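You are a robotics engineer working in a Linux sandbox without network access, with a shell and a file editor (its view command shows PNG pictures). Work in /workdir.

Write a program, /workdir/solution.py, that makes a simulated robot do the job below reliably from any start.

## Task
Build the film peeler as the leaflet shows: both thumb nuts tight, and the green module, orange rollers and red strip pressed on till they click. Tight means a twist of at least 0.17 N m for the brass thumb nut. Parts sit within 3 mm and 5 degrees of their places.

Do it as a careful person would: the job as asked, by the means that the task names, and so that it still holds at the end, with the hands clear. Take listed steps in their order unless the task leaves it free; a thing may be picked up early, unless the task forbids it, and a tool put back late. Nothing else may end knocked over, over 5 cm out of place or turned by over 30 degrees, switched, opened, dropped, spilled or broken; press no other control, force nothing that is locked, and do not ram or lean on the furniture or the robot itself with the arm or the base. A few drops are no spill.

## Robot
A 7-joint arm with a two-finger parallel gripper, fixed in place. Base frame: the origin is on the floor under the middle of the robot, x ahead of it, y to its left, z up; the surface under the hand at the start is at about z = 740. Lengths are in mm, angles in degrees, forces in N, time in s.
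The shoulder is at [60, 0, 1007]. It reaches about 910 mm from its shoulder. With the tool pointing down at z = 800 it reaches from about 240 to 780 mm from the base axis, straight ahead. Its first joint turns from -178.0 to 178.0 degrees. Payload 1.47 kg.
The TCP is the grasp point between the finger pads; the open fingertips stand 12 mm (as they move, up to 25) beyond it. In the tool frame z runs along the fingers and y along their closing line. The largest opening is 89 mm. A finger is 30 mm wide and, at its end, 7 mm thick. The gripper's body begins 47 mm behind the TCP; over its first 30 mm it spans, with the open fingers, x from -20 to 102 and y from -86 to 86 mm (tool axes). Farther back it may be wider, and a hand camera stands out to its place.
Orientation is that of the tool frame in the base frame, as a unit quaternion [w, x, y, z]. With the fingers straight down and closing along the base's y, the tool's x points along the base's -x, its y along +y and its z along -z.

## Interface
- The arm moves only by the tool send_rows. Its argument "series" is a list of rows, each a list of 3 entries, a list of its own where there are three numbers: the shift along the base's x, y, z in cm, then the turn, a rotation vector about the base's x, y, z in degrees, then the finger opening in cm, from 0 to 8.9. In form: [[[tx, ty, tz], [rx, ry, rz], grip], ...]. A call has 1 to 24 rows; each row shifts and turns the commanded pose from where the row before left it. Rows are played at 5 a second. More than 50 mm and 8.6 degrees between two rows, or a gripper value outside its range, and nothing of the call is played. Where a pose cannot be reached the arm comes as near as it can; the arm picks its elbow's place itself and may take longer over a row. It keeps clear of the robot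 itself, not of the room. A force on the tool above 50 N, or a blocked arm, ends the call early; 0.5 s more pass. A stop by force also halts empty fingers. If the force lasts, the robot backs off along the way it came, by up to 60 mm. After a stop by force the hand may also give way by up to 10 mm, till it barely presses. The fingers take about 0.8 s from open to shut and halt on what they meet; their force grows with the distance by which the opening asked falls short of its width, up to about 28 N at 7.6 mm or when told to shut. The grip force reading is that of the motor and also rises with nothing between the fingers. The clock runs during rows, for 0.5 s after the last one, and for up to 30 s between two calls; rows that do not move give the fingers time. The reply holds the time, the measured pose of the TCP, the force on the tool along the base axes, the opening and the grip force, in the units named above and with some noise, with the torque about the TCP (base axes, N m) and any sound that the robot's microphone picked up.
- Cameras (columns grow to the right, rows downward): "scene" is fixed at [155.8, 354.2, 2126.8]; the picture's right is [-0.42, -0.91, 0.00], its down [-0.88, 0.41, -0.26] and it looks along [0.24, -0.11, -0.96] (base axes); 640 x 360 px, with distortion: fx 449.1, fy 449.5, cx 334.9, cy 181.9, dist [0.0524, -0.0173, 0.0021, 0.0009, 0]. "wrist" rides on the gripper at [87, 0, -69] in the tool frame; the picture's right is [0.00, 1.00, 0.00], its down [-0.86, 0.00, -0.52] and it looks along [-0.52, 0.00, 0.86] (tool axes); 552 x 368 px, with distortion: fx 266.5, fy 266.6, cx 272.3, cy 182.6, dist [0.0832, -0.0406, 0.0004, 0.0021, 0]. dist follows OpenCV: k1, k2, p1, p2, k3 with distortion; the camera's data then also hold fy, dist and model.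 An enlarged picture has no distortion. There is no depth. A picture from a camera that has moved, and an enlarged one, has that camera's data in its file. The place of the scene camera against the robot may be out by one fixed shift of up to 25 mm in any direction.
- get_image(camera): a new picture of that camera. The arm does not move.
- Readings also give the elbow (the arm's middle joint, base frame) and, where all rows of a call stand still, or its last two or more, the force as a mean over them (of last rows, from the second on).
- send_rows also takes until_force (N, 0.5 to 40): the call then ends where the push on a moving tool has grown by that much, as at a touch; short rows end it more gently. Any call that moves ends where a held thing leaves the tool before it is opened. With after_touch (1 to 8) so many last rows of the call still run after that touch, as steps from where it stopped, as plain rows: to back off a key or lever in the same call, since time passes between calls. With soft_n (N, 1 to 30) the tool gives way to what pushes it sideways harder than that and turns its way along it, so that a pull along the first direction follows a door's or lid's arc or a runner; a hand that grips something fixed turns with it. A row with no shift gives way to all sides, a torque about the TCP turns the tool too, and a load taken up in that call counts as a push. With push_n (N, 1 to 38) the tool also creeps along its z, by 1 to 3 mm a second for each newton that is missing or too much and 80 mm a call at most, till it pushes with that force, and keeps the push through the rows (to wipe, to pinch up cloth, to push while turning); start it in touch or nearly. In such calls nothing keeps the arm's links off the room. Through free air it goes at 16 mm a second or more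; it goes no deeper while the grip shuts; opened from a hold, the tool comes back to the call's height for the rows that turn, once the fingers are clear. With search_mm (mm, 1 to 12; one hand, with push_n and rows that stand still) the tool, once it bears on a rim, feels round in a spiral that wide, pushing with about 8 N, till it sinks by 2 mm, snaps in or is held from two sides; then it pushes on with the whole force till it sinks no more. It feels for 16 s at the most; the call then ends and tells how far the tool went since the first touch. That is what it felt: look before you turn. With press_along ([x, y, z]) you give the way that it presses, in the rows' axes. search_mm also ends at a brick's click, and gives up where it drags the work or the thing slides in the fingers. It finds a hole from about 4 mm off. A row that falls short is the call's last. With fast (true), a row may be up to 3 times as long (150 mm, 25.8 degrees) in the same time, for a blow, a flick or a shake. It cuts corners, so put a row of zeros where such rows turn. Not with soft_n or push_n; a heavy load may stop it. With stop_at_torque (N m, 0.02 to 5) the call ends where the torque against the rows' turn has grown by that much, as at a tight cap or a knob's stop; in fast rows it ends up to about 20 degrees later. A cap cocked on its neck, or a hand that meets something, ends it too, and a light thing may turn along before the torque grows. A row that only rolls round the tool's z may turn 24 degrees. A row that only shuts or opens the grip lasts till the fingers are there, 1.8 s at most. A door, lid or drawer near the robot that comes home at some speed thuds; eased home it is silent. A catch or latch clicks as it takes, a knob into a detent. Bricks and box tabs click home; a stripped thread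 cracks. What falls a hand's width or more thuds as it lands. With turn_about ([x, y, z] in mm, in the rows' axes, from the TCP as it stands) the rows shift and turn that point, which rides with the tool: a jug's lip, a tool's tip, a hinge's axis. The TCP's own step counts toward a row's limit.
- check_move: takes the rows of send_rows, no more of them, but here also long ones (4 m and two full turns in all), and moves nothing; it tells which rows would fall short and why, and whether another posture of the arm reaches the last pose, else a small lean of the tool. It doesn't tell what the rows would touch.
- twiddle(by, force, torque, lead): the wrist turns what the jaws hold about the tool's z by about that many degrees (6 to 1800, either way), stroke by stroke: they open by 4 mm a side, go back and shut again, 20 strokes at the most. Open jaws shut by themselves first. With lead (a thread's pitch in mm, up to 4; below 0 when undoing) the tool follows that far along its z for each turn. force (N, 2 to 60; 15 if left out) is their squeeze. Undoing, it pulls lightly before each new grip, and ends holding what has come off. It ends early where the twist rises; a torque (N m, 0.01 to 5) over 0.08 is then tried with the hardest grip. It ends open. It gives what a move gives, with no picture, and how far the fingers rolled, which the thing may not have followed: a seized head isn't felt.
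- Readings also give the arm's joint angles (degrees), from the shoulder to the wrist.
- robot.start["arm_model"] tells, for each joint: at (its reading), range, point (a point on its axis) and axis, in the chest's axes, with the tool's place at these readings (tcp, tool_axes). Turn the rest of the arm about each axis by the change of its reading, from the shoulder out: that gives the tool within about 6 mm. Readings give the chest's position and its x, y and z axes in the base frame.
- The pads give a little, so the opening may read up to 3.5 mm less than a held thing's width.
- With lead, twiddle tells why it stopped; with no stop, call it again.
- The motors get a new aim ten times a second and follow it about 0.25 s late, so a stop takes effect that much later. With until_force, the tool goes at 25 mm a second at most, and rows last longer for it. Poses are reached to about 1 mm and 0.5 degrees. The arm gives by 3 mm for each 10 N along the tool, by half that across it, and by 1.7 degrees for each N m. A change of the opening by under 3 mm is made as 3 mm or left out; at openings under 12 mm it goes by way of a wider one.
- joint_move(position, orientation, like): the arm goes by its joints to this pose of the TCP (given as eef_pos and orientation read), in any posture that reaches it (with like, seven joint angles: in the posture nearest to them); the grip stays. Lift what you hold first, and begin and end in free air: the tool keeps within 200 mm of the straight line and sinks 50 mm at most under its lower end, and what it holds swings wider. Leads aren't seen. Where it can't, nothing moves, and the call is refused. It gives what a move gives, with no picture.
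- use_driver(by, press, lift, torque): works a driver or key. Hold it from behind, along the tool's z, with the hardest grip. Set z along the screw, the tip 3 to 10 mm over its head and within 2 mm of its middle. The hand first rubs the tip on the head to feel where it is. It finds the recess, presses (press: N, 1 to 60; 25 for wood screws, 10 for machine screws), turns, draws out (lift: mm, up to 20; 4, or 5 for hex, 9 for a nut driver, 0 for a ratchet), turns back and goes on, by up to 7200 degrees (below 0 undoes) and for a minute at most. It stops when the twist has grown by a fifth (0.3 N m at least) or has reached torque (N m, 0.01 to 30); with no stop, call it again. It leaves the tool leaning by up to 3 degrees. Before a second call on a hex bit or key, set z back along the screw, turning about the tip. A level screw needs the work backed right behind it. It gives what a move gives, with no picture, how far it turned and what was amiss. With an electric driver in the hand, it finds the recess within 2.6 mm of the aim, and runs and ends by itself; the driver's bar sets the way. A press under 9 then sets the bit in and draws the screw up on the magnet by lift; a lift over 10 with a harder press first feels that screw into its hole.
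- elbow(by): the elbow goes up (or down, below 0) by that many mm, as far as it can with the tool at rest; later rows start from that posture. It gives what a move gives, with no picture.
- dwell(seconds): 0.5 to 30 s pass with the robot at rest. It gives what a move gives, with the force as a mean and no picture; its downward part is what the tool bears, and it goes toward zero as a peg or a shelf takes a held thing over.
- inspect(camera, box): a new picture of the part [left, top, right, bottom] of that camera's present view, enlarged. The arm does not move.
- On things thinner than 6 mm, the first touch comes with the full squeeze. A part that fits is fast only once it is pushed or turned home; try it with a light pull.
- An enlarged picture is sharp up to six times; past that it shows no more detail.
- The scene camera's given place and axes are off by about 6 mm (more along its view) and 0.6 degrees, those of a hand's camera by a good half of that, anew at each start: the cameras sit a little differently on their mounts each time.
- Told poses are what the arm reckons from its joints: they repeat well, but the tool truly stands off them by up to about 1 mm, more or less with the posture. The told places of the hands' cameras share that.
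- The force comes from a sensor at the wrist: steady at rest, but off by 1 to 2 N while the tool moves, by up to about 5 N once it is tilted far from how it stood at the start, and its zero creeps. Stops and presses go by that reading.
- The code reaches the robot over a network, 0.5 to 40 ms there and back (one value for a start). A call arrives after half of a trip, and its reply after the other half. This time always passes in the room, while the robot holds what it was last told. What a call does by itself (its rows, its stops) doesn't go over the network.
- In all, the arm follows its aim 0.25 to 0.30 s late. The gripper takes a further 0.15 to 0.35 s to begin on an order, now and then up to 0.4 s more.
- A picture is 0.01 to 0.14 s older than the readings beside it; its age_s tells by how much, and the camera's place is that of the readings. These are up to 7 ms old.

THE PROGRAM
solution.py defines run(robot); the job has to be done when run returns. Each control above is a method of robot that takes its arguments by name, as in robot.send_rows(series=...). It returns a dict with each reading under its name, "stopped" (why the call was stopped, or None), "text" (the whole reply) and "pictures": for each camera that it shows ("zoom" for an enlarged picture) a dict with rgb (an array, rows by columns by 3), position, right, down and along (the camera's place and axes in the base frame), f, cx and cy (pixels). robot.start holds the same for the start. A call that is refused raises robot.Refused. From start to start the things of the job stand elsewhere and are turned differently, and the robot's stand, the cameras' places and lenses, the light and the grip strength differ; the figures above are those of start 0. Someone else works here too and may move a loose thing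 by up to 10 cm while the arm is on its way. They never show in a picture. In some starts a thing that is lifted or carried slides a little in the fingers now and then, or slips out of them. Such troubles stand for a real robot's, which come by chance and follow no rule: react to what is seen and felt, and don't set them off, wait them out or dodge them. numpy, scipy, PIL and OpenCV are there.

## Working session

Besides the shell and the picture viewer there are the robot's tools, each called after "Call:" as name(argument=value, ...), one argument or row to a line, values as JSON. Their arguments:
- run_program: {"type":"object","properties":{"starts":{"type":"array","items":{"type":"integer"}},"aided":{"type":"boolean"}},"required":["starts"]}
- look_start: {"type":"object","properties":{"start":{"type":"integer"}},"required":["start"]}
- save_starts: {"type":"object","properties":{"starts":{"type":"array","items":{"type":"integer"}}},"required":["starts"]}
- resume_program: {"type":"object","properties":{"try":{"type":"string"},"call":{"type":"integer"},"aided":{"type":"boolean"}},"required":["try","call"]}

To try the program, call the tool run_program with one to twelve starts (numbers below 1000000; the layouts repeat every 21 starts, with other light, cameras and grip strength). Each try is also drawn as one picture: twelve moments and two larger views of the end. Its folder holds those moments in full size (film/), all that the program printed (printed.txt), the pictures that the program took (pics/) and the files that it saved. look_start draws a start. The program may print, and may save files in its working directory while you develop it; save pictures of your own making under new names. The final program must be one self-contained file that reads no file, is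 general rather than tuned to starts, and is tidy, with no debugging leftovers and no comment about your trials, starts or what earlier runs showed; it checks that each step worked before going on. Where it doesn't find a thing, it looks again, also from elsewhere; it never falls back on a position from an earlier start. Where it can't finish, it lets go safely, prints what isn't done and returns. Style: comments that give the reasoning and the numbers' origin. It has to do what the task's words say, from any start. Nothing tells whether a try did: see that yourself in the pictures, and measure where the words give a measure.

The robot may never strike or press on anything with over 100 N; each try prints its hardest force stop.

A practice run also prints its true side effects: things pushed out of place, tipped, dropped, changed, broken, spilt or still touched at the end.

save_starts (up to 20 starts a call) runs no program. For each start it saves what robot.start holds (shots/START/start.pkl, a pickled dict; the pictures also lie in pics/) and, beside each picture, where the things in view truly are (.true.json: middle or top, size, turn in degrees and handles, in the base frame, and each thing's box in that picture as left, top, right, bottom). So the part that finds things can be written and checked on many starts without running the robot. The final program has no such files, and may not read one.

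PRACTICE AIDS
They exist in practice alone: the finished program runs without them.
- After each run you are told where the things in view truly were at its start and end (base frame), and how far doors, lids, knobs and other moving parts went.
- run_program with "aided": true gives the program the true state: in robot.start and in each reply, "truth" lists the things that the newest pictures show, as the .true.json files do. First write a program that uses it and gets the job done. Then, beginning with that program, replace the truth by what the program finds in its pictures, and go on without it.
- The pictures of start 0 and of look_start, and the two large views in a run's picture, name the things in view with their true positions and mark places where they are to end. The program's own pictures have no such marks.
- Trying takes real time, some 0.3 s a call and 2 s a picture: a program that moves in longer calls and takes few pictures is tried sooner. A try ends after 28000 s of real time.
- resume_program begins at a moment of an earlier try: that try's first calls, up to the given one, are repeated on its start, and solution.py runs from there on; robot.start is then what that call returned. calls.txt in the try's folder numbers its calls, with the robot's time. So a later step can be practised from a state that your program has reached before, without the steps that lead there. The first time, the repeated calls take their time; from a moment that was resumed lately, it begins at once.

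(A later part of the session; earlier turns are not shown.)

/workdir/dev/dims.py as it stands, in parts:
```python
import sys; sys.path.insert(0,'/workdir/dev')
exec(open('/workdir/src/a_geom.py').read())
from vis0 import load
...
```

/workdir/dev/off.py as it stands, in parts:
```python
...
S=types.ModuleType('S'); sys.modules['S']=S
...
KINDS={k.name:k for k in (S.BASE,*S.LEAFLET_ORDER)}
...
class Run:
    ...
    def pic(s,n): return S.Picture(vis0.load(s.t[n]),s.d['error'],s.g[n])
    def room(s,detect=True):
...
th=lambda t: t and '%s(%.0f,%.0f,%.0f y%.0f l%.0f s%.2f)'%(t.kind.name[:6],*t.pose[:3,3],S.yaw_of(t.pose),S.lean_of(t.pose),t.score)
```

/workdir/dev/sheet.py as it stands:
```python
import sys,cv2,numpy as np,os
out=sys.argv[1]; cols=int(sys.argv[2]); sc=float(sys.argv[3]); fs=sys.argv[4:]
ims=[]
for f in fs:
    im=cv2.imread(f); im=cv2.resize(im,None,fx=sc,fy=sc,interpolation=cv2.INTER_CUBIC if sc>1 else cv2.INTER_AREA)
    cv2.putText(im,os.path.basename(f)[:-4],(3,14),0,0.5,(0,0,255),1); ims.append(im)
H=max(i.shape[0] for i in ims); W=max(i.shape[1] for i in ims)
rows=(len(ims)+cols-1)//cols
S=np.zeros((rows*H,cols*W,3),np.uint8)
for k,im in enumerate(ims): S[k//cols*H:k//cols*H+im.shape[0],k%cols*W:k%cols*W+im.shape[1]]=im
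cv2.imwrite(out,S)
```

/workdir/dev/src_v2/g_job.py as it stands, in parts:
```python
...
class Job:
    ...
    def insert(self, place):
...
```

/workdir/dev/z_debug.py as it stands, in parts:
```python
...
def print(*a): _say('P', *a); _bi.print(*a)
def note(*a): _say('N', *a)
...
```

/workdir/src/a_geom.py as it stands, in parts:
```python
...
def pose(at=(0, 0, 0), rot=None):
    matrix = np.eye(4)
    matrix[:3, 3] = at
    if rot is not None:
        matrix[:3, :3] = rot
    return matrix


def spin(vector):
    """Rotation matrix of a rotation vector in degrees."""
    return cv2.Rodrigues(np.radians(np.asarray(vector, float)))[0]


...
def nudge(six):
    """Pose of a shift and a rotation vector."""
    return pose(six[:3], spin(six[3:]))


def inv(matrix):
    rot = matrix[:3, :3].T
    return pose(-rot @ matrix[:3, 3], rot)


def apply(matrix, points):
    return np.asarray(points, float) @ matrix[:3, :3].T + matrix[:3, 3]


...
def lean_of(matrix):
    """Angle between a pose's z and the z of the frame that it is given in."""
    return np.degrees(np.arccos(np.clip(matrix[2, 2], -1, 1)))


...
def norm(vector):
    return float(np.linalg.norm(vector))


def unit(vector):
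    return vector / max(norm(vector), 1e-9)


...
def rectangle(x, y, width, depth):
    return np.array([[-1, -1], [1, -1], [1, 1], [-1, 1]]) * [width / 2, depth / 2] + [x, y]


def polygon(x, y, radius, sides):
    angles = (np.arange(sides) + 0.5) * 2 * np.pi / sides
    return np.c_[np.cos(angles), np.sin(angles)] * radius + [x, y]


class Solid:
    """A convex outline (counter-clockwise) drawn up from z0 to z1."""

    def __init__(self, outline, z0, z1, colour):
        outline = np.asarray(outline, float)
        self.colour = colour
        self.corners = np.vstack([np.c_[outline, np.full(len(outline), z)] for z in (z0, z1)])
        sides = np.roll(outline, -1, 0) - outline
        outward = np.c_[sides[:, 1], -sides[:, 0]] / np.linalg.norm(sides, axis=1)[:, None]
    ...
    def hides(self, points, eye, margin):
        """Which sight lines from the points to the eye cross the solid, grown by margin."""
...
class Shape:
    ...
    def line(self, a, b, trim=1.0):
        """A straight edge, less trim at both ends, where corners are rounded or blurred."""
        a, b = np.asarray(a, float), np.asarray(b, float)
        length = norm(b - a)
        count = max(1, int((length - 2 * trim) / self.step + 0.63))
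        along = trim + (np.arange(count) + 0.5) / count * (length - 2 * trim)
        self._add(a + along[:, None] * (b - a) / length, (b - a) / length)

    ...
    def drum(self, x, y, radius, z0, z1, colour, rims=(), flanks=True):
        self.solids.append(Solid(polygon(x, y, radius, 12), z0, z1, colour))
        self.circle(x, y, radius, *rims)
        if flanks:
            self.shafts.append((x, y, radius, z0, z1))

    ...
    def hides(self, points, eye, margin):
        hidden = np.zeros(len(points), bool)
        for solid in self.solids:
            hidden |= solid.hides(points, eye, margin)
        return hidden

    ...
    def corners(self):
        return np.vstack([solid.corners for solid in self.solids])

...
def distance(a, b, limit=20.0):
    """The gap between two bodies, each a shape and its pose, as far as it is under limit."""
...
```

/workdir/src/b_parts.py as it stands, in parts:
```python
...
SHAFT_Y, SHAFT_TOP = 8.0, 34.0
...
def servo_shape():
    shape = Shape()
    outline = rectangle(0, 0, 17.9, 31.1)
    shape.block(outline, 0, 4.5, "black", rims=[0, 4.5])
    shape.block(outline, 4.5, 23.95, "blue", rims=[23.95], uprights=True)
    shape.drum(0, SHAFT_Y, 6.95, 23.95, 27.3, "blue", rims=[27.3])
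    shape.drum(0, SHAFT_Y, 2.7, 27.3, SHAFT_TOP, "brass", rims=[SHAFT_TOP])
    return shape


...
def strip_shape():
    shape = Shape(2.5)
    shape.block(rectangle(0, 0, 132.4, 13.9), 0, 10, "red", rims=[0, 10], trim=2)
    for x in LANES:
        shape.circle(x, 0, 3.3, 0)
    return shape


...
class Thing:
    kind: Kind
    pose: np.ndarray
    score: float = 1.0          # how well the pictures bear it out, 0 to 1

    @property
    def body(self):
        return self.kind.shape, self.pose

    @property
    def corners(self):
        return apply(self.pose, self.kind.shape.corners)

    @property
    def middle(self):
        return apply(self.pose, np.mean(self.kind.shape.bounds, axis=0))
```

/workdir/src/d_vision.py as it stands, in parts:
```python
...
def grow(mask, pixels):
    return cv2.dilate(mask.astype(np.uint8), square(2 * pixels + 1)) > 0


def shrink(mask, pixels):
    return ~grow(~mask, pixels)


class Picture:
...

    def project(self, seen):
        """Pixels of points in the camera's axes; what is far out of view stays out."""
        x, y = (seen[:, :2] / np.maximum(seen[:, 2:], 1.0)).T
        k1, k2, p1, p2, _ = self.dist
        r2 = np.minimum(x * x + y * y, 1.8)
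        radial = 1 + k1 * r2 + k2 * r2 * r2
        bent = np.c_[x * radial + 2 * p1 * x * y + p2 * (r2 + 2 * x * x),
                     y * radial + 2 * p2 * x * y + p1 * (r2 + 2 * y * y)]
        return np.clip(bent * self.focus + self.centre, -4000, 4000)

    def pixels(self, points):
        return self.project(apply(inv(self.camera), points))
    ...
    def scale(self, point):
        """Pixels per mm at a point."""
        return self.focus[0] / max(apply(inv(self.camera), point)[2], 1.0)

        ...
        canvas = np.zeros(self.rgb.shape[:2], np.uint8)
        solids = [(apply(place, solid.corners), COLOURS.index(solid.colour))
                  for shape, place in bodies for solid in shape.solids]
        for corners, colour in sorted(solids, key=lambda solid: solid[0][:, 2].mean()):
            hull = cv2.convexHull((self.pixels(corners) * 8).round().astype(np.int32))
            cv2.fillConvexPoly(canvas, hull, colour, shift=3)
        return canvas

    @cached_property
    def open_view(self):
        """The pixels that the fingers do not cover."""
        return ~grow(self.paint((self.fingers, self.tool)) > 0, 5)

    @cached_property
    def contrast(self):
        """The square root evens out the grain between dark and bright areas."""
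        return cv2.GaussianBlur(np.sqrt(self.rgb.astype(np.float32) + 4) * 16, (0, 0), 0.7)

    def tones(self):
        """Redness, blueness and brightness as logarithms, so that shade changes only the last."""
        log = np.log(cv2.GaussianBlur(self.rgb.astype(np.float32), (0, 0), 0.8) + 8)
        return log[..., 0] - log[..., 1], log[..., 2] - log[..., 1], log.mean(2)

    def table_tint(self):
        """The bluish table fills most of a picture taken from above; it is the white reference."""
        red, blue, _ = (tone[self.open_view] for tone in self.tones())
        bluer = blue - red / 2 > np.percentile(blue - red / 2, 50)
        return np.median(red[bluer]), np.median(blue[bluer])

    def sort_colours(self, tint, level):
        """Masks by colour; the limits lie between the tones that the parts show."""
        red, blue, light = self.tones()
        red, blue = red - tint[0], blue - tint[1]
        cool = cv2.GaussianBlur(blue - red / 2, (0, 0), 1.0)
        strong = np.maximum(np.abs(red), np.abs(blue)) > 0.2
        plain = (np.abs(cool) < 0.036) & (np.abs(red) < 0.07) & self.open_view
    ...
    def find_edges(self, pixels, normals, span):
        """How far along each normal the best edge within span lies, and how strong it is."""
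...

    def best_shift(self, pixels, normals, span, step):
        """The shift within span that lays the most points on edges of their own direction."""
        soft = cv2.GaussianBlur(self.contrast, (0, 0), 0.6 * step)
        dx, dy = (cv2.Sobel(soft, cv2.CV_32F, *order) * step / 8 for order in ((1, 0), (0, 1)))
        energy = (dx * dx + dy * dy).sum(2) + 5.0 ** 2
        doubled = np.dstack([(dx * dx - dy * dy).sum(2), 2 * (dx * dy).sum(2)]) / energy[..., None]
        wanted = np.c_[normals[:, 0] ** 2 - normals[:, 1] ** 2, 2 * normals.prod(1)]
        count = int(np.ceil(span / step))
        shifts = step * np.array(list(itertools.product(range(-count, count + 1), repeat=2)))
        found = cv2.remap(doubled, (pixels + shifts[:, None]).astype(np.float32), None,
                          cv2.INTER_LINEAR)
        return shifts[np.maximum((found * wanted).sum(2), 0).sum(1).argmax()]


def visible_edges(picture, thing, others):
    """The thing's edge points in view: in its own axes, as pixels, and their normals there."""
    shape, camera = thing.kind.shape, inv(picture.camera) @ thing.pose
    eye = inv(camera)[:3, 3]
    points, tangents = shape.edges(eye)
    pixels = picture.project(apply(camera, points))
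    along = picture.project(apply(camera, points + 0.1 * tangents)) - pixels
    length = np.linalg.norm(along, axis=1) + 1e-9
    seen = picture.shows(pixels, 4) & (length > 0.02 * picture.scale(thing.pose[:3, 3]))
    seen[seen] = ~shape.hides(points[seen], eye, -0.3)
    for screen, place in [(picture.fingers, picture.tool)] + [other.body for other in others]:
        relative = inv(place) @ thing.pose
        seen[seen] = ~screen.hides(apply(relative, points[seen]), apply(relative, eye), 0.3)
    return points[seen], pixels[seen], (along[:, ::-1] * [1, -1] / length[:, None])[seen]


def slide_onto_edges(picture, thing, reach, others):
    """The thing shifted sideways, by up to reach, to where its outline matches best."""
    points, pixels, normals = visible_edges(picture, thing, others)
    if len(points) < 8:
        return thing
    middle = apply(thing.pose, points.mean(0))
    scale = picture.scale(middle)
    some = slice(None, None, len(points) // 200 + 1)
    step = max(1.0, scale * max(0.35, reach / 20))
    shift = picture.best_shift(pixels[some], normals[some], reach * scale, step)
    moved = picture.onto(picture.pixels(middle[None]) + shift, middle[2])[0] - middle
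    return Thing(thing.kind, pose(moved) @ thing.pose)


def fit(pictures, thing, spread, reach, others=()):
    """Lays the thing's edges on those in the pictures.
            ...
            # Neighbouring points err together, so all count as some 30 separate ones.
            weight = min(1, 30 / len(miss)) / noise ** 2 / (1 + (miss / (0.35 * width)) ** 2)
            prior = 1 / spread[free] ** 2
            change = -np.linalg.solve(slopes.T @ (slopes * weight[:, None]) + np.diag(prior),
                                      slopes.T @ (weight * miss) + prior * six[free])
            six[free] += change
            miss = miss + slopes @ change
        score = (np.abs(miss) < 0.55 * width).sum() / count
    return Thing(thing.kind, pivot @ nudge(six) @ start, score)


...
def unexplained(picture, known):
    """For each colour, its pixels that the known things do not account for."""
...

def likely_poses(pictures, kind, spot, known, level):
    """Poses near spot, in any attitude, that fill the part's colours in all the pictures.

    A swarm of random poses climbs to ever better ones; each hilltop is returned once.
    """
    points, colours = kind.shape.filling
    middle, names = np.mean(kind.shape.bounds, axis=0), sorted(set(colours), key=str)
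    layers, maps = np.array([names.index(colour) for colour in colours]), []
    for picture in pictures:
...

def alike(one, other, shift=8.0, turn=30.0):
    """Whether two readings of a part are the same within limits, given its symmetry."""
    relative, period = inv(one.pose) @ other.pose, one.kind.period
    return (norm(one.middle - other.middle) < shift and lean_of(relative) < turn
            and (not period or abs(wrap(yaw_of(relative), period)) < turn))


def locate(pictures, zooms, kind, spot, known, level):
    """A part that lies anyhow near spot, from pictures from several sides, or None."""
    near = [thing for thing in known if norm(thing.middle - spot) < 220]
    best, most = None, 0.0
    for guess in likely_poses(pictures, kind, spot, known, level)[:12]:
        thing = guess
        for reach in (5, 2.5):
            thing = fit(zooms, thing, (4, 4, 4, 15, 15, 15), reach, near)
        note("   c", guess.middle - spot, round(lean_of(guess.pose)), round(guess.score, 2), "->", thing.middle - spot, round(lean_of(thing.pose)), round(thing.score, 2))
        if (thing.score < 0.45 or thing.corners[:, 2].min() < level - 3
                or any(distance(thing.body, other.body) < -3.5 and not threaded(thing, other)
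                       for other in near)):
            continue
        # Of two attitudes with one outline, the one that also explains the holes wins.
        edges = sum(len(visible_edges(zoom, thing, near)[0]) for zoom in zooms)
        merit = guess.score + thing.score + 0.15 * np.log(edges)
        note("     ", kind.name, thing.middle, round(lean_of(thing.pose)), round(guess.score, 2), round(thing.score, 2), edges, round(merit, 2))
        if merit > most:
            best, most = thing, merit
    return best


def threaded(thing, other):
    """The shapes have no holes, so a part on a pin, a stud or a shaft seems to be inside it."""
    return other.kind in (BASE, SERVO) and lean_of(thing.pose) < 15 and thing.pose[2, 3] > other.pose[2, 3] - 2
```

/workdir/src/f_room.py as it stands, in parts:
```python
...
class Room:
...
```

View /workdir/pics/s.png

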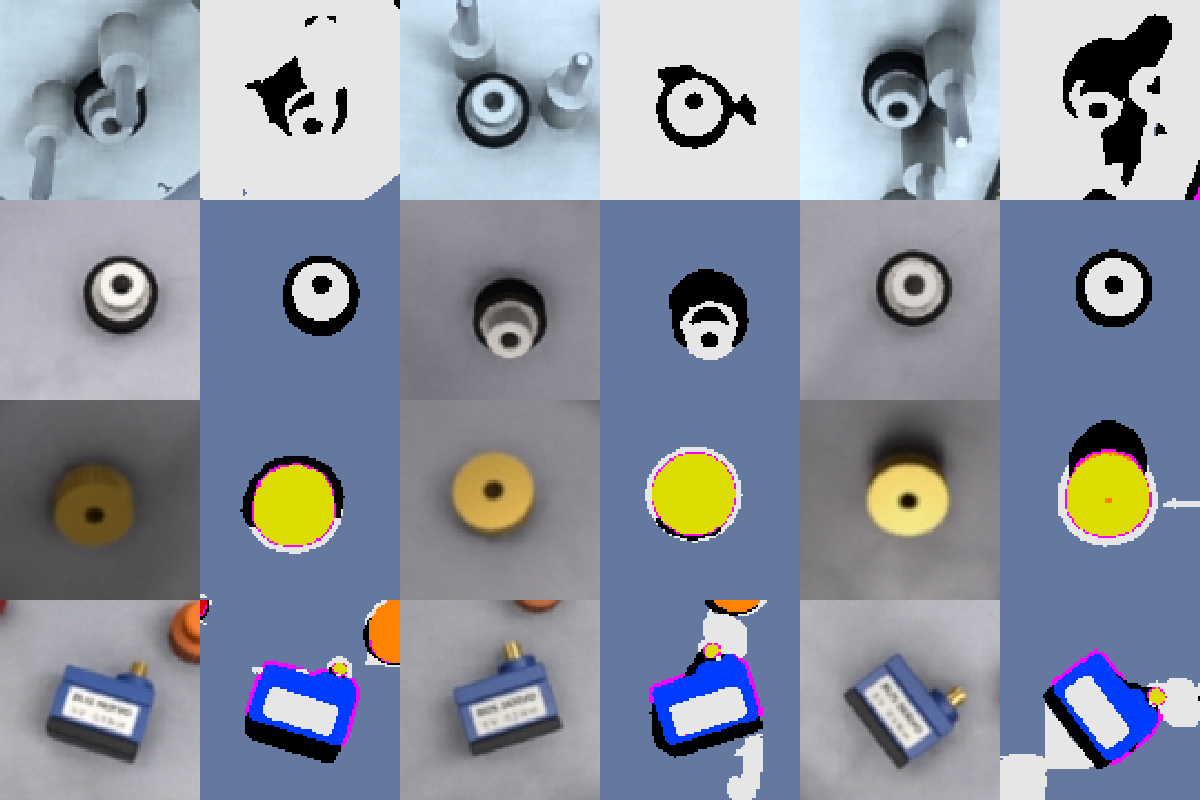

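```bash
cd /workdir; python3 - <<'E'
p='src/a_geom.py'; s=open(p).read()
a=s.index('    @cached_property\n    def filling'); b=s.index('    @cached_property\n    def bounds')
s=s[:a]+'''    @cached_property
    def filling(self):
        """Some 40 points spread through the solids, mostly near their faces."""
        random = np.random.default_rng(0)
        volumes = np.array([np.ptp(solid.corners, axis=0).prod() for solid in self.solids])
        chosen = [self.solids[i].corners for i in random.choice(len(volumes), 40, p=volumes / volumes.sum())]
        return np.array([random.dirichlet(np.full(len(c), 1.2 / len(c))) @ c for c in chosen])

    @cached_property
    def aspects(self):
        """For each of DIRECTIONS, 80 edge points that show from there, and their tangents."""
        table = []
        for eye in 300 * DIRECTIONS:
            points, tangents = self.edges(eye)
            seen = np.flatnonzero(~self.hides(points, eye, -0.3))
            seen = seen[np.linspace(0, len(seen) - 1, 80).astype(int)]
            table.append((points[seen], tangents[seen]))
        return np.array(table).swapaxes(0, 1)

'''+s[b:]
s=s.replace('''class Solid:''','''# Directions spread evenly over the sphere, about 15 degrees apart (a Fibonacci spiral).
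DIRECTIONS = np.array([spin((0, 0, 137.508 * i)) @ (np.sqrt(1 - z * z), 0, z)
                       for i, z in enumerate(np.linspace(-0.995, 0.995, 200))])


class Solid:''')
open(p,'w').write(s)

p='src/d_vision.py'; s=open(p).read()
a=s.index('    def best_shift'); b=s.index('def visible_edges')
s=s[:a]+'''    def grain(self, blur):
        """For each pixel the way that the edges run there, as a doubled angle; short if faint."""
        soft = cv2.GaussianBlur(self.contrast, (0, 0), blur)
        dx, dy = (cv2.Sobel(soft, cv2.CV_32F, *order) * blur / 4.8 for order in ((1, 0), (0, 1)))
        energy = (dx * dx + dy * dy).sum(2) + 5.0 ** 2
        return np.dstack([(dx * dx - dy * dy).sum(2), 2 * (dx * dy).sum(2)]) / energy[..., None]


def sample(image, pixels):
    return cv2.remap(image, pixels.astype(np.float32), None, cv2.INTER_LINEAR)


def agreement(grain, pixels, normals):
    """For each row of pixels, the share that lies on edges with these normals."""
    x, y = np.moveaxis(normals, -1, 0)
    wanted = np.stack([x * x - y * y, 2 * x * y], -1) / (x * x + y * y + 1e-9)[..., None]
    return np.maximum((sample(grain, pixels) * wanted).sum(2), 0).mean(1)


'''+s[b:]
s=s.replace('''    shift = picture.best_shift(pixels[some], normals[some], reach * scale, step)
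''','''    count = int(np.ceil(reach * scale / step))
    shifts = step * np.array(list(itertools.product(range(-count, count + 1), repeat=2)))
    shift = shifts[agreement(picture.grain(0.6 * step), pixels[some] + shifts[:, None],
                             normals[some]).argmax()]
''')
s=s.replace('''    def project(self, seen):
        """Pixels of points in the camera's axes; what is far out of view stays out."""
        x, y = (seen[:, :2] / np.maximum(seen[:, 2:], 1.0)).T
        k1, k2, p1, p2, _ = self.dist
        r2 = np.minimum(x * x + y * y, 1.8)
        radial = 1 + k1 * r2 + k2 * r2 * r2
        bent = np.c_[x * radial + 2 * p1 * x * y + p2 * (r2 + 2 * x * x),
                     y * radial + 2 * p2 * x * y + p1 * (r2 + 2 * y * y)]
        return np.clip(bent * self.focus + self.centre, -4000, 4000)
''','''    def project(self, seen):
        """Pixels of points in the camera's axes; what is far out of view stays out."""
        x, y = np.moveaxis(seen[..., :2] / np.maximum(seen[..., 2:], 1.0), -1, 0)
        if self.dist.any():
            k1, k2, p1, p2, _ = self.dist
            r2 = np.minimum(x * x + y * y, 1.8)
            radial = 1 + k1 * r2 + k2 * r2 * r2
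            x, y = (x * radial + 2 * p1 * x * y + p2 * (r2 + 2 * x * x),
                    y * radial + 2 * p2 * x * y + p1 * (r2 + 2 * y * y))
        return np.clip(np.stack([x, y], -1) * self.focus + self.centre, -4000, 4000)
''')
a=s.index('def likely_poses'); b=s.index('def alike')
s=s[:a]+'''def likely_poses(pictures, zooms, kind, spot, known):
    """Poses near spot, in any attitude, that fill the part's colour and lie along edges.

    A swarm of random poses climbs to ever better ones; each hilltop is returned once.
    """
    shape, middle, patches = kind.shape, np.mean(kind.shape.bounds, axis=0), []
    for picture in pictures:
        new = unexplained(picture, known)
        own = shrink(grow(new[kind.colour], 8), 8)              # bridges labels and hubs
        # A point may be hidden behind something else, but it cannot lie before bare table.
        patch = np.max([0.3 * ~picture.colours["table"], 0.55 * np.any([*new.values()], 0), own], 0)
        patches.append(sum(cv2.GaussianBlur(patch, (0, 0), blur) for blur in (1, 7)) / 2)
    grains = [sum(zoom.grain(max(0.8, blur * zoom.scale(spot))) for blur in (0.3, 0.8)) / 2
              for zoom in zooms]

    def merit(turns, places):
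        rots, total = turns.as_matrix().transpose(0, 2, 1), 0
        for picture, patch, zoom, grain in zip(pictures, patches, zooms, grains):
            cloud = (shape.filling - middle) @ rots + places[:, None]
            aspect = (turns.inv().apply(zoom.eye - places) @ DIRECTIONS.T).argmax(1)
            points, tangents = shape.aspects[:, aspect]
            points = (points - middle) @ rots + places[:, None]
            pixels = zoom.pixels(points)
            normals = (zoom.pixels(points + tangents @ rots) - pixels)[..., ::-1] * [1, -1]
            total += sample(patch, picture.pixels(cloud)).mean(1) + agreement(grain, pixels, normals)
        return total / len(pictures)

    random, count = np.random.default_rng(0), 500
    turns = Rotation.from_quat(random.normal(size=(count, 4)))
    places = spot + random.normal(size=(count, 3)) * [5, 5, 10]
    merits = merit(turns, places)
    for step in np.geomspace(1, 0.06, 120):
        new_turns = Rotation.from_rotvec(random.normal(size=(count, 3)) * 0.35 * step) * turns
        new_places = places + random.normal(size=(count, 3)) * 6 * step
        new_merits = merit(new_turns, new_places)
        better = (new_merits > merits)[:, None]
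        turns = Rotation.from_quat(np.where(better, new_turns.as_quat(), turns.as_quat()))
        places, merits = np.where(better, new_places, places), np.maximum(merits, new_merits)
    found = []
    for index in np.argsort(-merits)[:count // 3]:
        place = pose(places[index], turns[index].as_matrix()) @ pose(-middle)
        thing = Thing(kind, place, merits[index])
        if not any(alike(thing, other) for other in found):
            found.append(thing)
    return found


'''+s[b:]
a=s.index('def locate'); b=s.index('def threaded')
s=s[:a]+'''def locate(pictures, zooms, kind, spot, known, level):
    """A part that lies anyhow near spot, from pictures from several sides, or None."""
    near = [thing for thing in known if norm(thing.middle - spot) < 220]
    best, most = None, 0.0
    for guess in likely_poses(pictures, zooms, kind, spot, known)[:10]:
        thing = guess
        for reach in (4, 2):
            thing = fit(zooms, thing, (3, 3, 3, 15, 15, 15), reach, near)
        # The views disagree by up to a millimetre, so each judges after a small shift of its own.
        thing.score = np.mean([fit([zoom], thing, (1, 1, 1, 1, 1, 1), 1.5, near).score for zoom in zooms])
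        # Of two attitudes with one outline, the one that also explains the holes wins.
        edges = sum(len(visible_edges(zoom, thing, near)[0]) for zoom in zooms)
        merit = guess.score / 2 + thing.score + 0.15 * np.log(1 + edges)
        note("   c", guess.middle - spot, round(lean_of(guess.pose)), round(guess.score, 2), "->", thing.middle - spot, round(lean_of(thing.pose)), round(thing.score, 2), edges, round(merit, 2))
        if (thing.score < 0.5 or thing.corners[:, 2].min() < level - 6
                or any(distance(thing.body, other.body) < -3.5 and not threaded(thing, other)
                       for other in near)):
            continue
        if merit > most:
            best, most = thing, merit
    return best


'''+s[b:]
open(p,'w').write(s)
E
cat > dev/tl.sh <<'E'
cd /workdir; export OMP_NUM_THREADS=1; python3 dev/t_locate.py 0 1 2 3 4 5 6 > /tmp/a.txt 2>&1 & python3 dev/t_locate.py 7 8 9 10 11 > /tmp/b.txt 2>&1; wait; cat /tmp/a.txt /tmp/b.txt
E
sh dev/tl.sh
```

```text
0:0 pinch  3 B [-0.6  0.8 -1.1] 0 0 0.93 4s 
0:1 servo 3 B [ 0.1  0.9 -1.2] 1 0 0.81 6s 
0:2 pinch  3 B [-0.4  0.4 -1.7] 17 17 0.94 3s 
0:3 orange 3 B [-0.2  0.5 -0.5] 111 111 0.77 4s 
1:0 pinch  3 B [ 0.8  0.6 -1.4] 1 0 0.74 3s 
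2:0 servo 3 T [ 0.5 -0.1 -0.1] 1 0 0.81 5s 
2:1 thumb  3 T [-0.1 -0.6  0.2] 177 180 0.72 3s 
3:0 pinch  3 T [ 0.1 -1.6 -0.6] 0 0 0.92 3s 
3:1 green  3 B [577.  146.3 768.8] 1 None 0.82 4s 
3:2 pinch  2 T [ 1.6 -2.2 -3.5] 0 0 0.9 2s 
4:0 servo 3 B [ 0.3 -1.  -0.7] 90 90 0.83 5s 
4:1 orange 3 B [ 0.6 -0.5 -1.1] 26 26 0.86 3s 
4:2 servo 3 T [-0.2 -0.4 -0.7] 1 0 0.78 4s 
4:3 pinch  3 T [ 0.5 -0.2 -0.2] 124 122 0.62 4s 
5:0 pinch  3 T [ 0.4  0.8 -0.1] 0 0 0.93 3s 
5:1 servo 3 B None None 90 None 4s <<<<
5:2 clamp  3 T None None 0 None 5s <<<<
5:3 orange 3 T [0.4 1.3 0. ] 92 90 0.82 4s 
5:4 pinch  3 T [0.3 1.3 0.2] 0 0 0.94 3s 
6:0 thumb  3 B [ 0.2 -0.3 -0.1] 179 180 0.75 3s 
6:1 orange 3 B [ 0.4  0.1 -0.7] 0 0 0.82 3s 
6:2 orange 3 T [ 0.3  1.  -1.4] 90 90 0.69 4s 
6:4 pinch  3 T [ 0.5  0.5 -0.9] 0 0 0.93 4s 
7:0 red st 3 B [535.3 204.3 758.4] 5 None 0.99 5s 
7:1 orange 3 B [-0.9  0.5 -1.8] 91 90 0.84 4s 
7:2 clamp  3 T [-1.2 -2.8  0.6] 1 0 0.87 5s 
8:0 orange 3 T [ 0.8 -0.7 -1.3] 91 90 0.82 4s 
8:1 pinch  3 B [ 0.5 -0.2 -0.8] 1 0 0.89 3s 
9:0 servo 3 T [-0.9 -0.4 -1.6] 1 0 0.76 5s 
9:1 orange 3 T [-0.9 -1.2 -0.5] 1 0 0.86 3s 
9:2 thumb  3 T None None 31 None 4s <<<<
9:3 pinch  3 T [-0.7 -0.8 -2.1] 26 26 0.94 3s 
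9:4 pinch  3 T [-0.6 -0.5 -1.4] 0 0 0.93 3s 
9:5 servo 3 B [-0.5  0.2  0.1] 2 0 0.77 4s 
10:0 thumb  3 T [ 0.2 -0.2 -1.1] 1 0 0.9 4s 
10:1 orange 3 T [-0.7  0.  -0.5] 0 0 0.86 3s 
10:2 pinch  3 T [ 0.2 -0.2 -1.9] 1 0 0.88 3s 
10:3 red st 3 T [545.1 225.5 775.6] 80 None 0.73 5s 
10:4 clamp  3 T [-0.2 -1.5 -3. ] 173 8 0.9 5s <<<<
10:5 servo 3 B [ 0.1 -0.8 -1.5] 91 90 0.66 5s 
11:0 servo 3 B [ 0.1  0.7 -1.9] 89 90 0.84 4s 
11:1 thumb  3 B [-0.   0.4 -0.6] 0 0 0.87 4s 
11:2 orange 3 T [-0.4 -0.4 -0.4] 1 0 0.86 3s 
11:4 clamp  3 B [-0.4  0.7 -0.8] 3 180 0.89 5s <<<<
11:5 servo 3 B [-0.5  0.5 -0.9] 90 90 0.87 5s 
```

```bash
cd /workdir; python3 dev/t_locate.py 5:1 5:2 9:2 7:0 10:3 -v -p 2>&1 | awk '{c[NR]=$0} /^   c/{n++; if(n>6) next} !/^  /{n=0} {print}'
```

```text
   c [ -1.1  -1.  -10.6] 179 1.7 -> [-1.3 -1.4 -7.2] 179 0.92 278 2.61
   c [ -1.2  -2.2 -11.2] 176 1.67 -> [ -0.8  -1.5 -14.2] 177 0.76 287 2.44
   c [-1.  -2.7 -3.1] 174 1.61 -> [ 0.3 -2.  -4.9] 174 0.76 270 2.41
   c [ -0.4  -4.7 -20.8] 175 1.59 -> [  0.2  -1.6 -14.3] 179 0.84 276 2.48
   c [ 0.4  2.7 -5.9] 110 1.59 -> [ 0.7  2.7 -3.2] 111 0.63 369 2.31
   c [ -0.6  -3.  -20.4] 176 1.58 -> [  0.3   0.2 -14.8] 177 0.81 252 2.44
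5:1 servo 3 B None None 90 None 5s <<<<
   c [  6.6  -0.8 -11.1] 175 1.66 -> [ 8.2  0.6 -7.8] 178 0.92 774 2.75
   c [  3.1  -6.5 -16. ] 171 1.62 -> [ 4.2 -4.5 -7.5] 178 0.91 765 2.71
   c [  3.9  -4.4 -12.5] 11 1.59 -> [ 4.2 -4.5 -7.5] 2 0.91 765 2.7
   c [  8.6   1.  -24. ] 172 1.58 -> [ 8.2  0.7 -7.9] 178 0.92 776 2.71
   c [14.6  9.1 -6.7] 14 1.57 -> [ 8.3  0.8 -7.8] 2 0.92 776 2.71
   c [ 6.4  1.2 -6. ] 21 1.55 -> [ 7.7  0.1 -6.8] 2 0.93 768 2.7
5:2 clamp  3 T None None 0 None 5s <<<<
   c [-5.1 -5.4  3.4] 171 1.57 -> [-4.8 -4.9  2.4] 174 0.77 431 2.47
   c [-4.5  2.2 -0.5] 4 1.51 -> [-3.8  3.1  3.4] 14 0.73 420 2.39
   c [-5.1 -7.1  5.3] 7 1.51 -> [-4.4 -5.1  2.4] 5 0.99 296 2.59
   c [-6.2 -5.5  0. ] 81 1.45 -> [-6.6 -4.7 -1. ] 81 0.62 338 2.21
   c [-3.9 -6.6 -4.7] 12 1.44 -> [-3.9 -5.3 -1.2] 5 0.73 290 2.3
   c [ -0.9  -1.6 -16.1] 11 1.43 -> [-2.4 -3.2 -6.7] 4 0.79 132 2.24
7:0 red st 3 B [535.3 204.3 758.4] 5 None 0.99 5s 
   c [ 4.9 -1.9 -5. ] 32 1.72 -> [ 5.  -1.9 -5.1] 31 0.83 179 2.47
   c [ 7.1 -0.  -5.1] 23 1.44 -> [ 5.  -1.8 -5.2] 31 0.79 181 2.29
   c [ 7.5 -2.5 -7.3] 31 1.42 -> [ 7.2 -2.4 -7.5] 24 0.35 171 1.83
   c [ 7.5 -2.5 -1. ] 150 1.41 -> [ 7.7 -2.  -0.9] 149 0.42 253 1.96
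   c [ 8.  -0.2 -7.3] 34 1.35 -> [ 6.5 -0.8 -5.2] 15 0.35 165 1.79
   c [ 5.8 -3.8 -6.8] 36 1.34 -> [ 7.1 -2.6 -7.1] 24 0.29 169 1.73
9:2 thumb  3 T [-0.9 -0.6 -1.7] 31 31 0.83 4s 
   c [ 33.9 -39.   -8.4] 27 1.73 -> [ 33.9 -43.1 -21.6] 2 0.98 446 2.77
   c [ 44.2 -35.2 -17.7] 32 1.69 -> [ 34.  -43.1 -21.8] 2 0.98 446 2.75
   c [ 29.4 -42.7  -9.6] 73 1.67 -> [ 27.2 -44.6 -13.6] 41 0.66 470 2.42
   c [ 42.  -41.4 -27. ] 19 1.67 -> [ 42.1 -41.8 -27.3] 15 0.99 435 2.73
   c [ 23.8 -39.9   5.9] 78 1.66 -> [ 26.3 -39.    5.1] 76 0.5 476 2.25
   c [ 30.5 -32.1  22.4] 81 1.64 -> [ 36.8 -31.9  10.1] 76 0.48 495 2.23
10:3 red st 3 T [545.1 225.5 775.6] 80 None 0.73 5s 
```

View /workdir/pics/s.png

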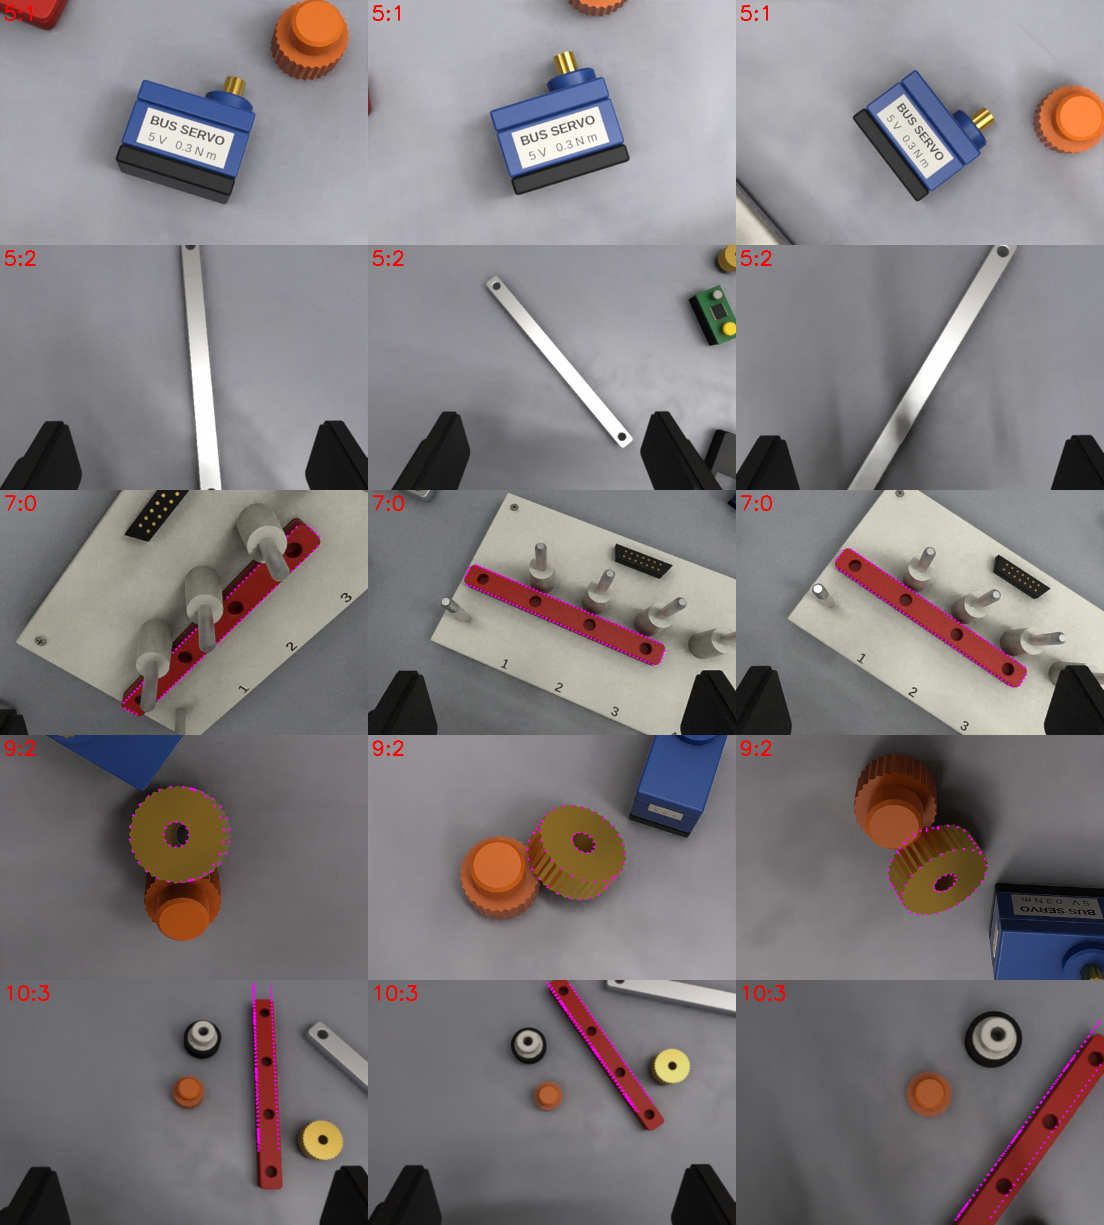

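```bash
cd /workdir; python3 dev/sheet.py pics/s.png 3 0.7 $(ls runs/012_start5/fit_*strip.jpg | sed -n '1p;$p') $(ls runs/012_start5/fit_*servo.jpg | sed -n '1p')
```

```text
(no output)
```

View /workdir/pics/s.png

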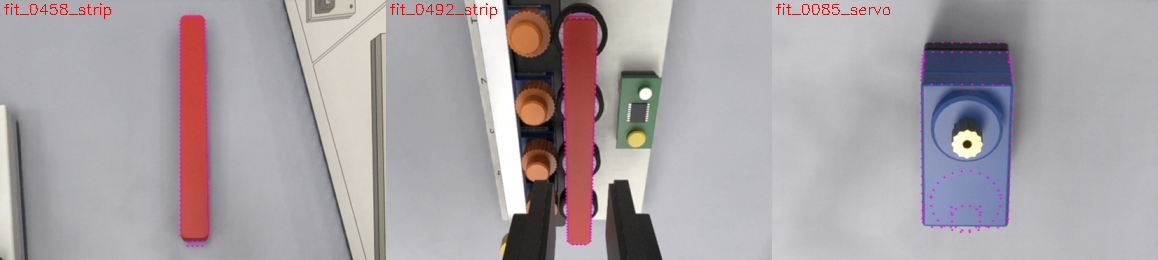

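```bash
cd /workdir; python3 - <<'E'
p='src/b_parts.py'; s=open(p).read()
s=s.replace('''    shape.drum(0, SHAFT_Y, 6.95,''','''    for x in (-9, 9):                                               # the labels
        corners = np.c_[np.full(4, x), rectangle(0, 12.2, 24, 10.4)]
        for a, b in zip(corners, np.roll(corners, -1, 0)):
            shape.line(a, b)
    shape.drum(0, SHAFT_Y, 6.95,''')
s=s.replace('''    score: float = 1.0          # how well the pictures bear it out, 0 to 1
''','''    score: float = 1.0          # how well the pictures bear it out, 0 to 1
    edges: int = 1              # how many edge points that rests on

    @property
    def evidence(self):
        """Of two attitudes with one outline, the one that also explains the holes has more."""
        return self.score + 0.3 * np.log(self.edges)
''')
open(p,'w').write(s)
p='src/d_vision.py'; s=open(p).read()
s=s.replace("    return Thing(thing.kind, pivot @ nudge(six) @ start, score)","    return Thing(thing.kind, pivot @ nudge(six) @ start, score, count)")
s=s.replace("def likely_poses(pictures, zooms, kind, spot, known):","def likely_poses(pictures, zooms, kind, spot, known, level):")
s=s.replace('''        rots, total = turns.as_matrix().transpose(0, 2, 1), 0
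        for picture, patch, zoom, grain in zip(pictures, patches, zooms, grains):
            cloud = (shape.filling - middle) @ rots + places[:, None]
''','''        rots, total = turns.as_matrix().transpose(0, 2, 1), 0
        cloud = (shape.filling - middle) @ rots + places[:, None]
        for picture, patch, zoom, grain in zip(pictures, patches, zooms, grains):
''')
s=s.replace('''        return total / len(pictures)
''','''        return total / len(pictures) - 0.04 * np.maximum(0, level - cloud[..., 2].min(1))
''')
a=s.index('def locate'); b=s.index('def threaded')
s=s[:a]+'''def locate(pictures, zooms, kind, spot, known, level):
    """A part that lies anyhow near spot, from pictures from several sides, or None."""
    near = [thing for thing in known if norm(thing.middle - spot) < 220]
    sight = unit(np.mean([unit(zoom.eye - spot) for zoom in zooms], axis=0))
    found = []
    for guess in likely_poses(pictures, zooms, kind, spot, known, level)[:10]:
        thing = fit(zooms, guess, (3, 3, 3, 15, 15, 15), 4, near)
        thing = fit(zooms, thing, (3, 3, 3, 15, 15, 15), 2, near)
        # Depth is the least sure, so what is about as low as the table is taken to lie on it.
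        sunk = level - thing.corners[:, 2].min()
        if sunk > -3:
            thing.pose = pose(sight * sunk / sight[2]) @ thing.pose
        # The views disagree by up to a millimetre, so each judges after a small shift of its own.
        thing.score = np.mean([fit([zoom], thing, np.ones(6), 1.5, near).score for zoom in zooms])
        note("   c", guess.middle - spot, round(lean_of(guess.pose)), round(guess.score, 2), "->", thing.middle - spot, round(lean_of(thing.pose)), round(thing.score, 2), thing.edges, round(thing.evidence + guess.score / 2, 2))
        if thing.score > 0.5 and all(distance(thing.body, other.body) > -3.5
                                     or threaded(thing, other) for other in near):
            found.append((thing.evidence + guess.score / 2, thing))
    return max(found, key=lambda pair: pair[0])[1] if found else None


'''+s[b:]
open(p,'w').write(s)
E
cat > /tmp/scan.py <<'E'
import sys; sys.path.insert(0,'/workdir/dev')
from off import *
def setup(i,k):
    r=Run(f'013_start{i}'); room=S.Room(S.Thing(S.BASE,r.d['base']),r.d['tint']); d=r.d['drops'][k]
    ps=[r.pic(n) for n in d['calls']]; zs=[r.pic(n+1) for n in d['calls']]
    for p in ps: p.sort_colours(room.tint,room.level)
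    return zs,S.locate(ps,zs,KINDS[d['kind']],d['at'],room.peeler,room.level)
def offs(z,t,pts,tan):
    t=S.fit([z],t,np.ones(6),1.5); px=z.pixels(S.apply(t.pose,pts)); al=z.pixels(S.apply(t.pose,pts+.1*tan))-px; n=al[:,::-1]*[1,-1]; n/=np.linalg.norm(n,axis=1)[:,None]
    sc=z.scale(t.middle); o,st=z.find_edges(px,n,1.6*sc); return px+n*o[:,None],t
def back(z,t,px,axis,val):
    T=S.inv(t.pose)@z.camera; ray=np.c_[(px-z.centre)/z.focus,np.ones(len(px))]@T[:3,:3].T
    return T[:3,3]+ray*((val-T[axis,3])/ray[:,axis])[:,None]
for i,k in((5,1),(10,5),(11,0)):
    zs,t=setup(i,k); print(th(t)); x=9*np.sign(t.pose[2,0])
    if abs(t.pose[2,0])<.9: continue
    for z in zs:
        out=[]
        for pts,tan,ax in ((np.c_[np.full(8,x),np.linspace(-9,9,8),np.full(8,7)],S.Y,2),(np.c_[np.full(8,x),np.linspace(-9,9,8),np.full(8,17.4)],S.Y,2),(np.c_[np.full(8,x),np.full(8,-12),np.linspace(9,15,8)],S.Z,1),(np.c_[np.full(8,x),np.full(8,12),np.linspace(9,15,8)],S.Z,1)):
            px,u=offs(z,t,pts,tan); out.append(np.median(back(z,u,px,0,x)[:,ax]))
        print(np.round(out,2).tolist())
zs,t=setup(7,0); print(th(t))
if S.lean_of(t.pose)<90: t.pose=t.pose@S.pose((0,0,10),S.spin((180,0,0)))
for z in zs[1:]:
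    for x in S.LANES:
        sp=S.polygon(0,0,1,24); px,u=offs(z,t,np.c_[sp*3.3+[x,0],np.zeros(24)],np.c_[-sp[:,1],sp[:,0],np.zeros(24)]); q=back(z,u,px,2,0)[:,:2]
        print(np.round(q.mean(0),2).tolist(),np.linalg.norm(q-q.mean(0),axis=1).mean().round(2),end='; ')
    print()
E
python3 /tmp/scan.py
```

```text
servo(658,144,775 y-5 l173 s0.76)
servo(621,-5,755 y6 l91 s0.60)
servo(571,69,763 y61 l89 s0.76)
[6.15, 16.21, -11.73, 12.27]
[6.68, 16.7, -11.94, 12.11]
[6.66, 16.68, -12.02, 12.11]
red st(537,204,755 y-91 l14 s0.80)
[-54.86, -0.13] 3.58; [-18.11, -0.09] 3.68; [18.55, -0.07] 3.69; [55.15, -0.1] 3.64; 
[-55.05, -0.1] 3.63; [-18.47, -0.06] 3.74; [18.14, -0.06] 3.69; [54.88, -0.11] 3.6; 
```

```bash
cd /workdir; sed -i 's/rectangle(0, 12.2, 24, 10.4)/rectangle(0, 11.6, 24, 10)/; s/shape.circle(x, 0, 3.3, 0)$/shape.circle(x, 0, 3.65, 0)/' src/b_parts.py; python3 - <<'E'
p='/workdir/src/d_vision.py'; s=open(p).read()
s=s.replace('''        if sunk > -3:
''','''        if sunk > 9:
            continue
        if sunk > -3:
''')
open(p,'w').write(s)
E
python3 dev/t_locate.py 5:1 5:2 7:0 -v 2>&1
```

```text
   c [-1.1  2.3  9.9] 60 1.55 -> [-1.1  2.  13.5] 61 0.53 560 3.2
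   c [-6.5 -1.6  9.8] 176 1.54 -> [-6.  -0.4  8.2] 178 0.69 339 3.21
   c [-0.9  2.7  8.3] 113 1.52 -> [-0.6  2.4  8.7] 109 0.58 465 3.18
   c [-1.  -1.8  8.6] 3 1.51 -> [-0.9 -1.4  8.9] 7 0.66 419 3.22
   c [-1.5 -0.6 11.2] 8 1.5 -> [-1.1 -1.7  9.7] 7 0.62 459 3.21
   c [-1.6 -3.5 11.5] 63 1.5 -> [-1.7 -4.5 13.4] 62 0.51 569 3.16
   c [-0.9 -3.4  6. ] 107 1.5 -> [-1.2 -3.3  8.6] 105 0.56 381 3.09
5:1 servo 3 B [-1.8  0.9  9.8] 7 90 0.66 5s <<<<
   c [ 8.8  2.2 -0.2] 4 1.59 -> [11.4  5.   0.2] 2 0.87 771 3.66
   c [ 6.9 -0.8 -0.4] 175 1.57 -> [ 4.7 -3.4  2.3] 177 0.93 731 3.7
   c [ 3.6 -4.5  0. ] 7 1.54 -> [ 7.2 -0.5 -0.4] 2 0.95 766 3.71
   c [7.9 2.  8.9] 6 1.51 -> [ 4.7 -3.4  2.2] 3 0.94 731 3.67
   c [ 2.6 -5.5  8.4] 176 1.49 -> [ 7.1 -0.6 -0.2] 178 0.96 765 3.7
   c [4.6 0.2 4.1] 30 1.48 -> [ 4.4 -2.1  1.6] 13 0.78 728 3.5
   c [ -2.5 -12.1   5.6] 173 1.47 -> [ 3.6 -5.2 -0.1] 178 0.92 765 3.65
   c [7.9 3.9 9.2] 152 1.47 -> [ 4.8 -3.3  2. ] 177 0.94 731 3.65
   c [8.5 1.7 8.6] 175 1.44 -> [ 4.8 -3.4  2.1] 177 0.94 731 3.63
   c [ -4.7 -15.2   5.7] 3 1.4 -> [ -0.3 -10.3   0.1] 2 0.84 757 3.53
5:2 clamp  3 T [2.1 2.9 1.1] 2 0 0.95 5s 
   c [-4.8 -4.9  2.4] 1 1.63 -> [-3.9 -4.8  3.6] 14 0.8 421 3.43
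   c [-4.3 -5.4  3.1] 172 1.63 -> [-4.4 -5.   2.5] 175 0.92 432 3.56
   c [ -4.3 -13.2   3.7] 11 1.5 -> [ -4.5 -12.6   2.4] 5 0.84 297 3.3
   c [-4.6  4.5  1.3] 3 1.49 -> [-3.8  2.7  3.6] 14 0.74 422 3.29
   c [-6.1 -5.5  1.8] 82 1.45 -> [-6.6 -4.7 -1. ] 81 0.62 338 3.09
   c [-5.9 -2.2 10. ] 12 1.44 -> [-6.  -2.   8.3] 11 0.58 406 3.1
   c [-5.1 -5.1  1.4] 99 1.4 -> [-5.5 -4.4  0.7] 105 0.47 404 2.97
   c [ -6.2 -17.2  11.7] 11 1.39 -> [ -6.3 -15.7   9.8] 8 0.57 443 3.09
   c [-5.6 -5.7  3.7] 152 1.38 -> [-4.9 -5.   2.4] 174 0.82 432 3.33
   c [-6.1  3.1 -1.8] 85 1.38 -> [-6.5  5.9 -1. ] 81 0.55 341 2.99
7:0 red st 3 B [535.4 204.3 758.6] 175 None 0.92 5s 
```

```bash
cd /workdir; python3 - <<'E'
p='/workdir/src/d_vision.py'; s=open(p).read()
a=s.index('    random, count = np.random.default_rng(0), 500'); b=s.index('        new_places = places +')
s=s[:a]+'''    # Most things come to rest on a face, so every other pose starts on one and only turns on it.
    random, count = np.random.default_rng(0), 600
    quaternions, freedom = random.normal(size=(count, 4)), np.ones((count, 3))
    quaternions[::2] = np.resize(Rotation.create_group("O").as_quat(), (count // 2, 4))
    freedom[::2] = Z
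    turns = Rotation.from_rotvec(random.uniform(-4, 4, (count, 1)) * Z) * Rotation.from_quat(quaternions)
    places = spot + random.normal(size=(count, 3)) * [5, 5, 10]
    merits = merit(turns, places)
    for step in np.geomspace(1, 0.06, 120):
        new_turns = Rotation.from_rotvec(random.normal(size=(count, 3)) * freedom * 0.35 * step) * turns
'''+s[b:]
open(p,'w').write(s)
E
sh dev/tl.sh | awk '{print}' | grep -c . ; cat /tmp/a.txt /tmp/b.txt | grep "<<<\|None\|^5:1"; cat /tmp/a.txt /tmp/b.txt | awk '{print $(NF-1)}' | sort | head -8 | tr '\n' ' '
```

```text
45
3:1 green  3 B [577.  146.3 768.8] 1 None 0.82 6s 
5:1 servo 3 B [0.8 0.6 2.9] 83 90 0.76 4s <<<<
5:2 clamp  3 T [-0.4 -0.1  3.8] 177 0 0.93 4s <<<<
5:4 pinch  3 T None None 0 None 3s <<<<
7:0 red st 3 B [535.4 204.3 758.6] 175 None 0.91 5s 
7:2 clamp  3 T [-1.2 -1.9 -0.7] 179 0 0.89 5s <<<<
9:2 thumb  3 T None None 31 None 5s <<<<
10:3 red st 3 T [532.1 208.5 745.8] 179 None 0.69 5s 
10:4 clamp  3 T [-5.5 -8.1 -1.3] 8 8 0.83 5s <<<<
11:4 clamp  3 B [-0.4  0.7 -0.8] 3 180 0.89 7s <<<<
0.64 0.68 0.69 0.73 0.75 0.75 0.75 0.76 
```

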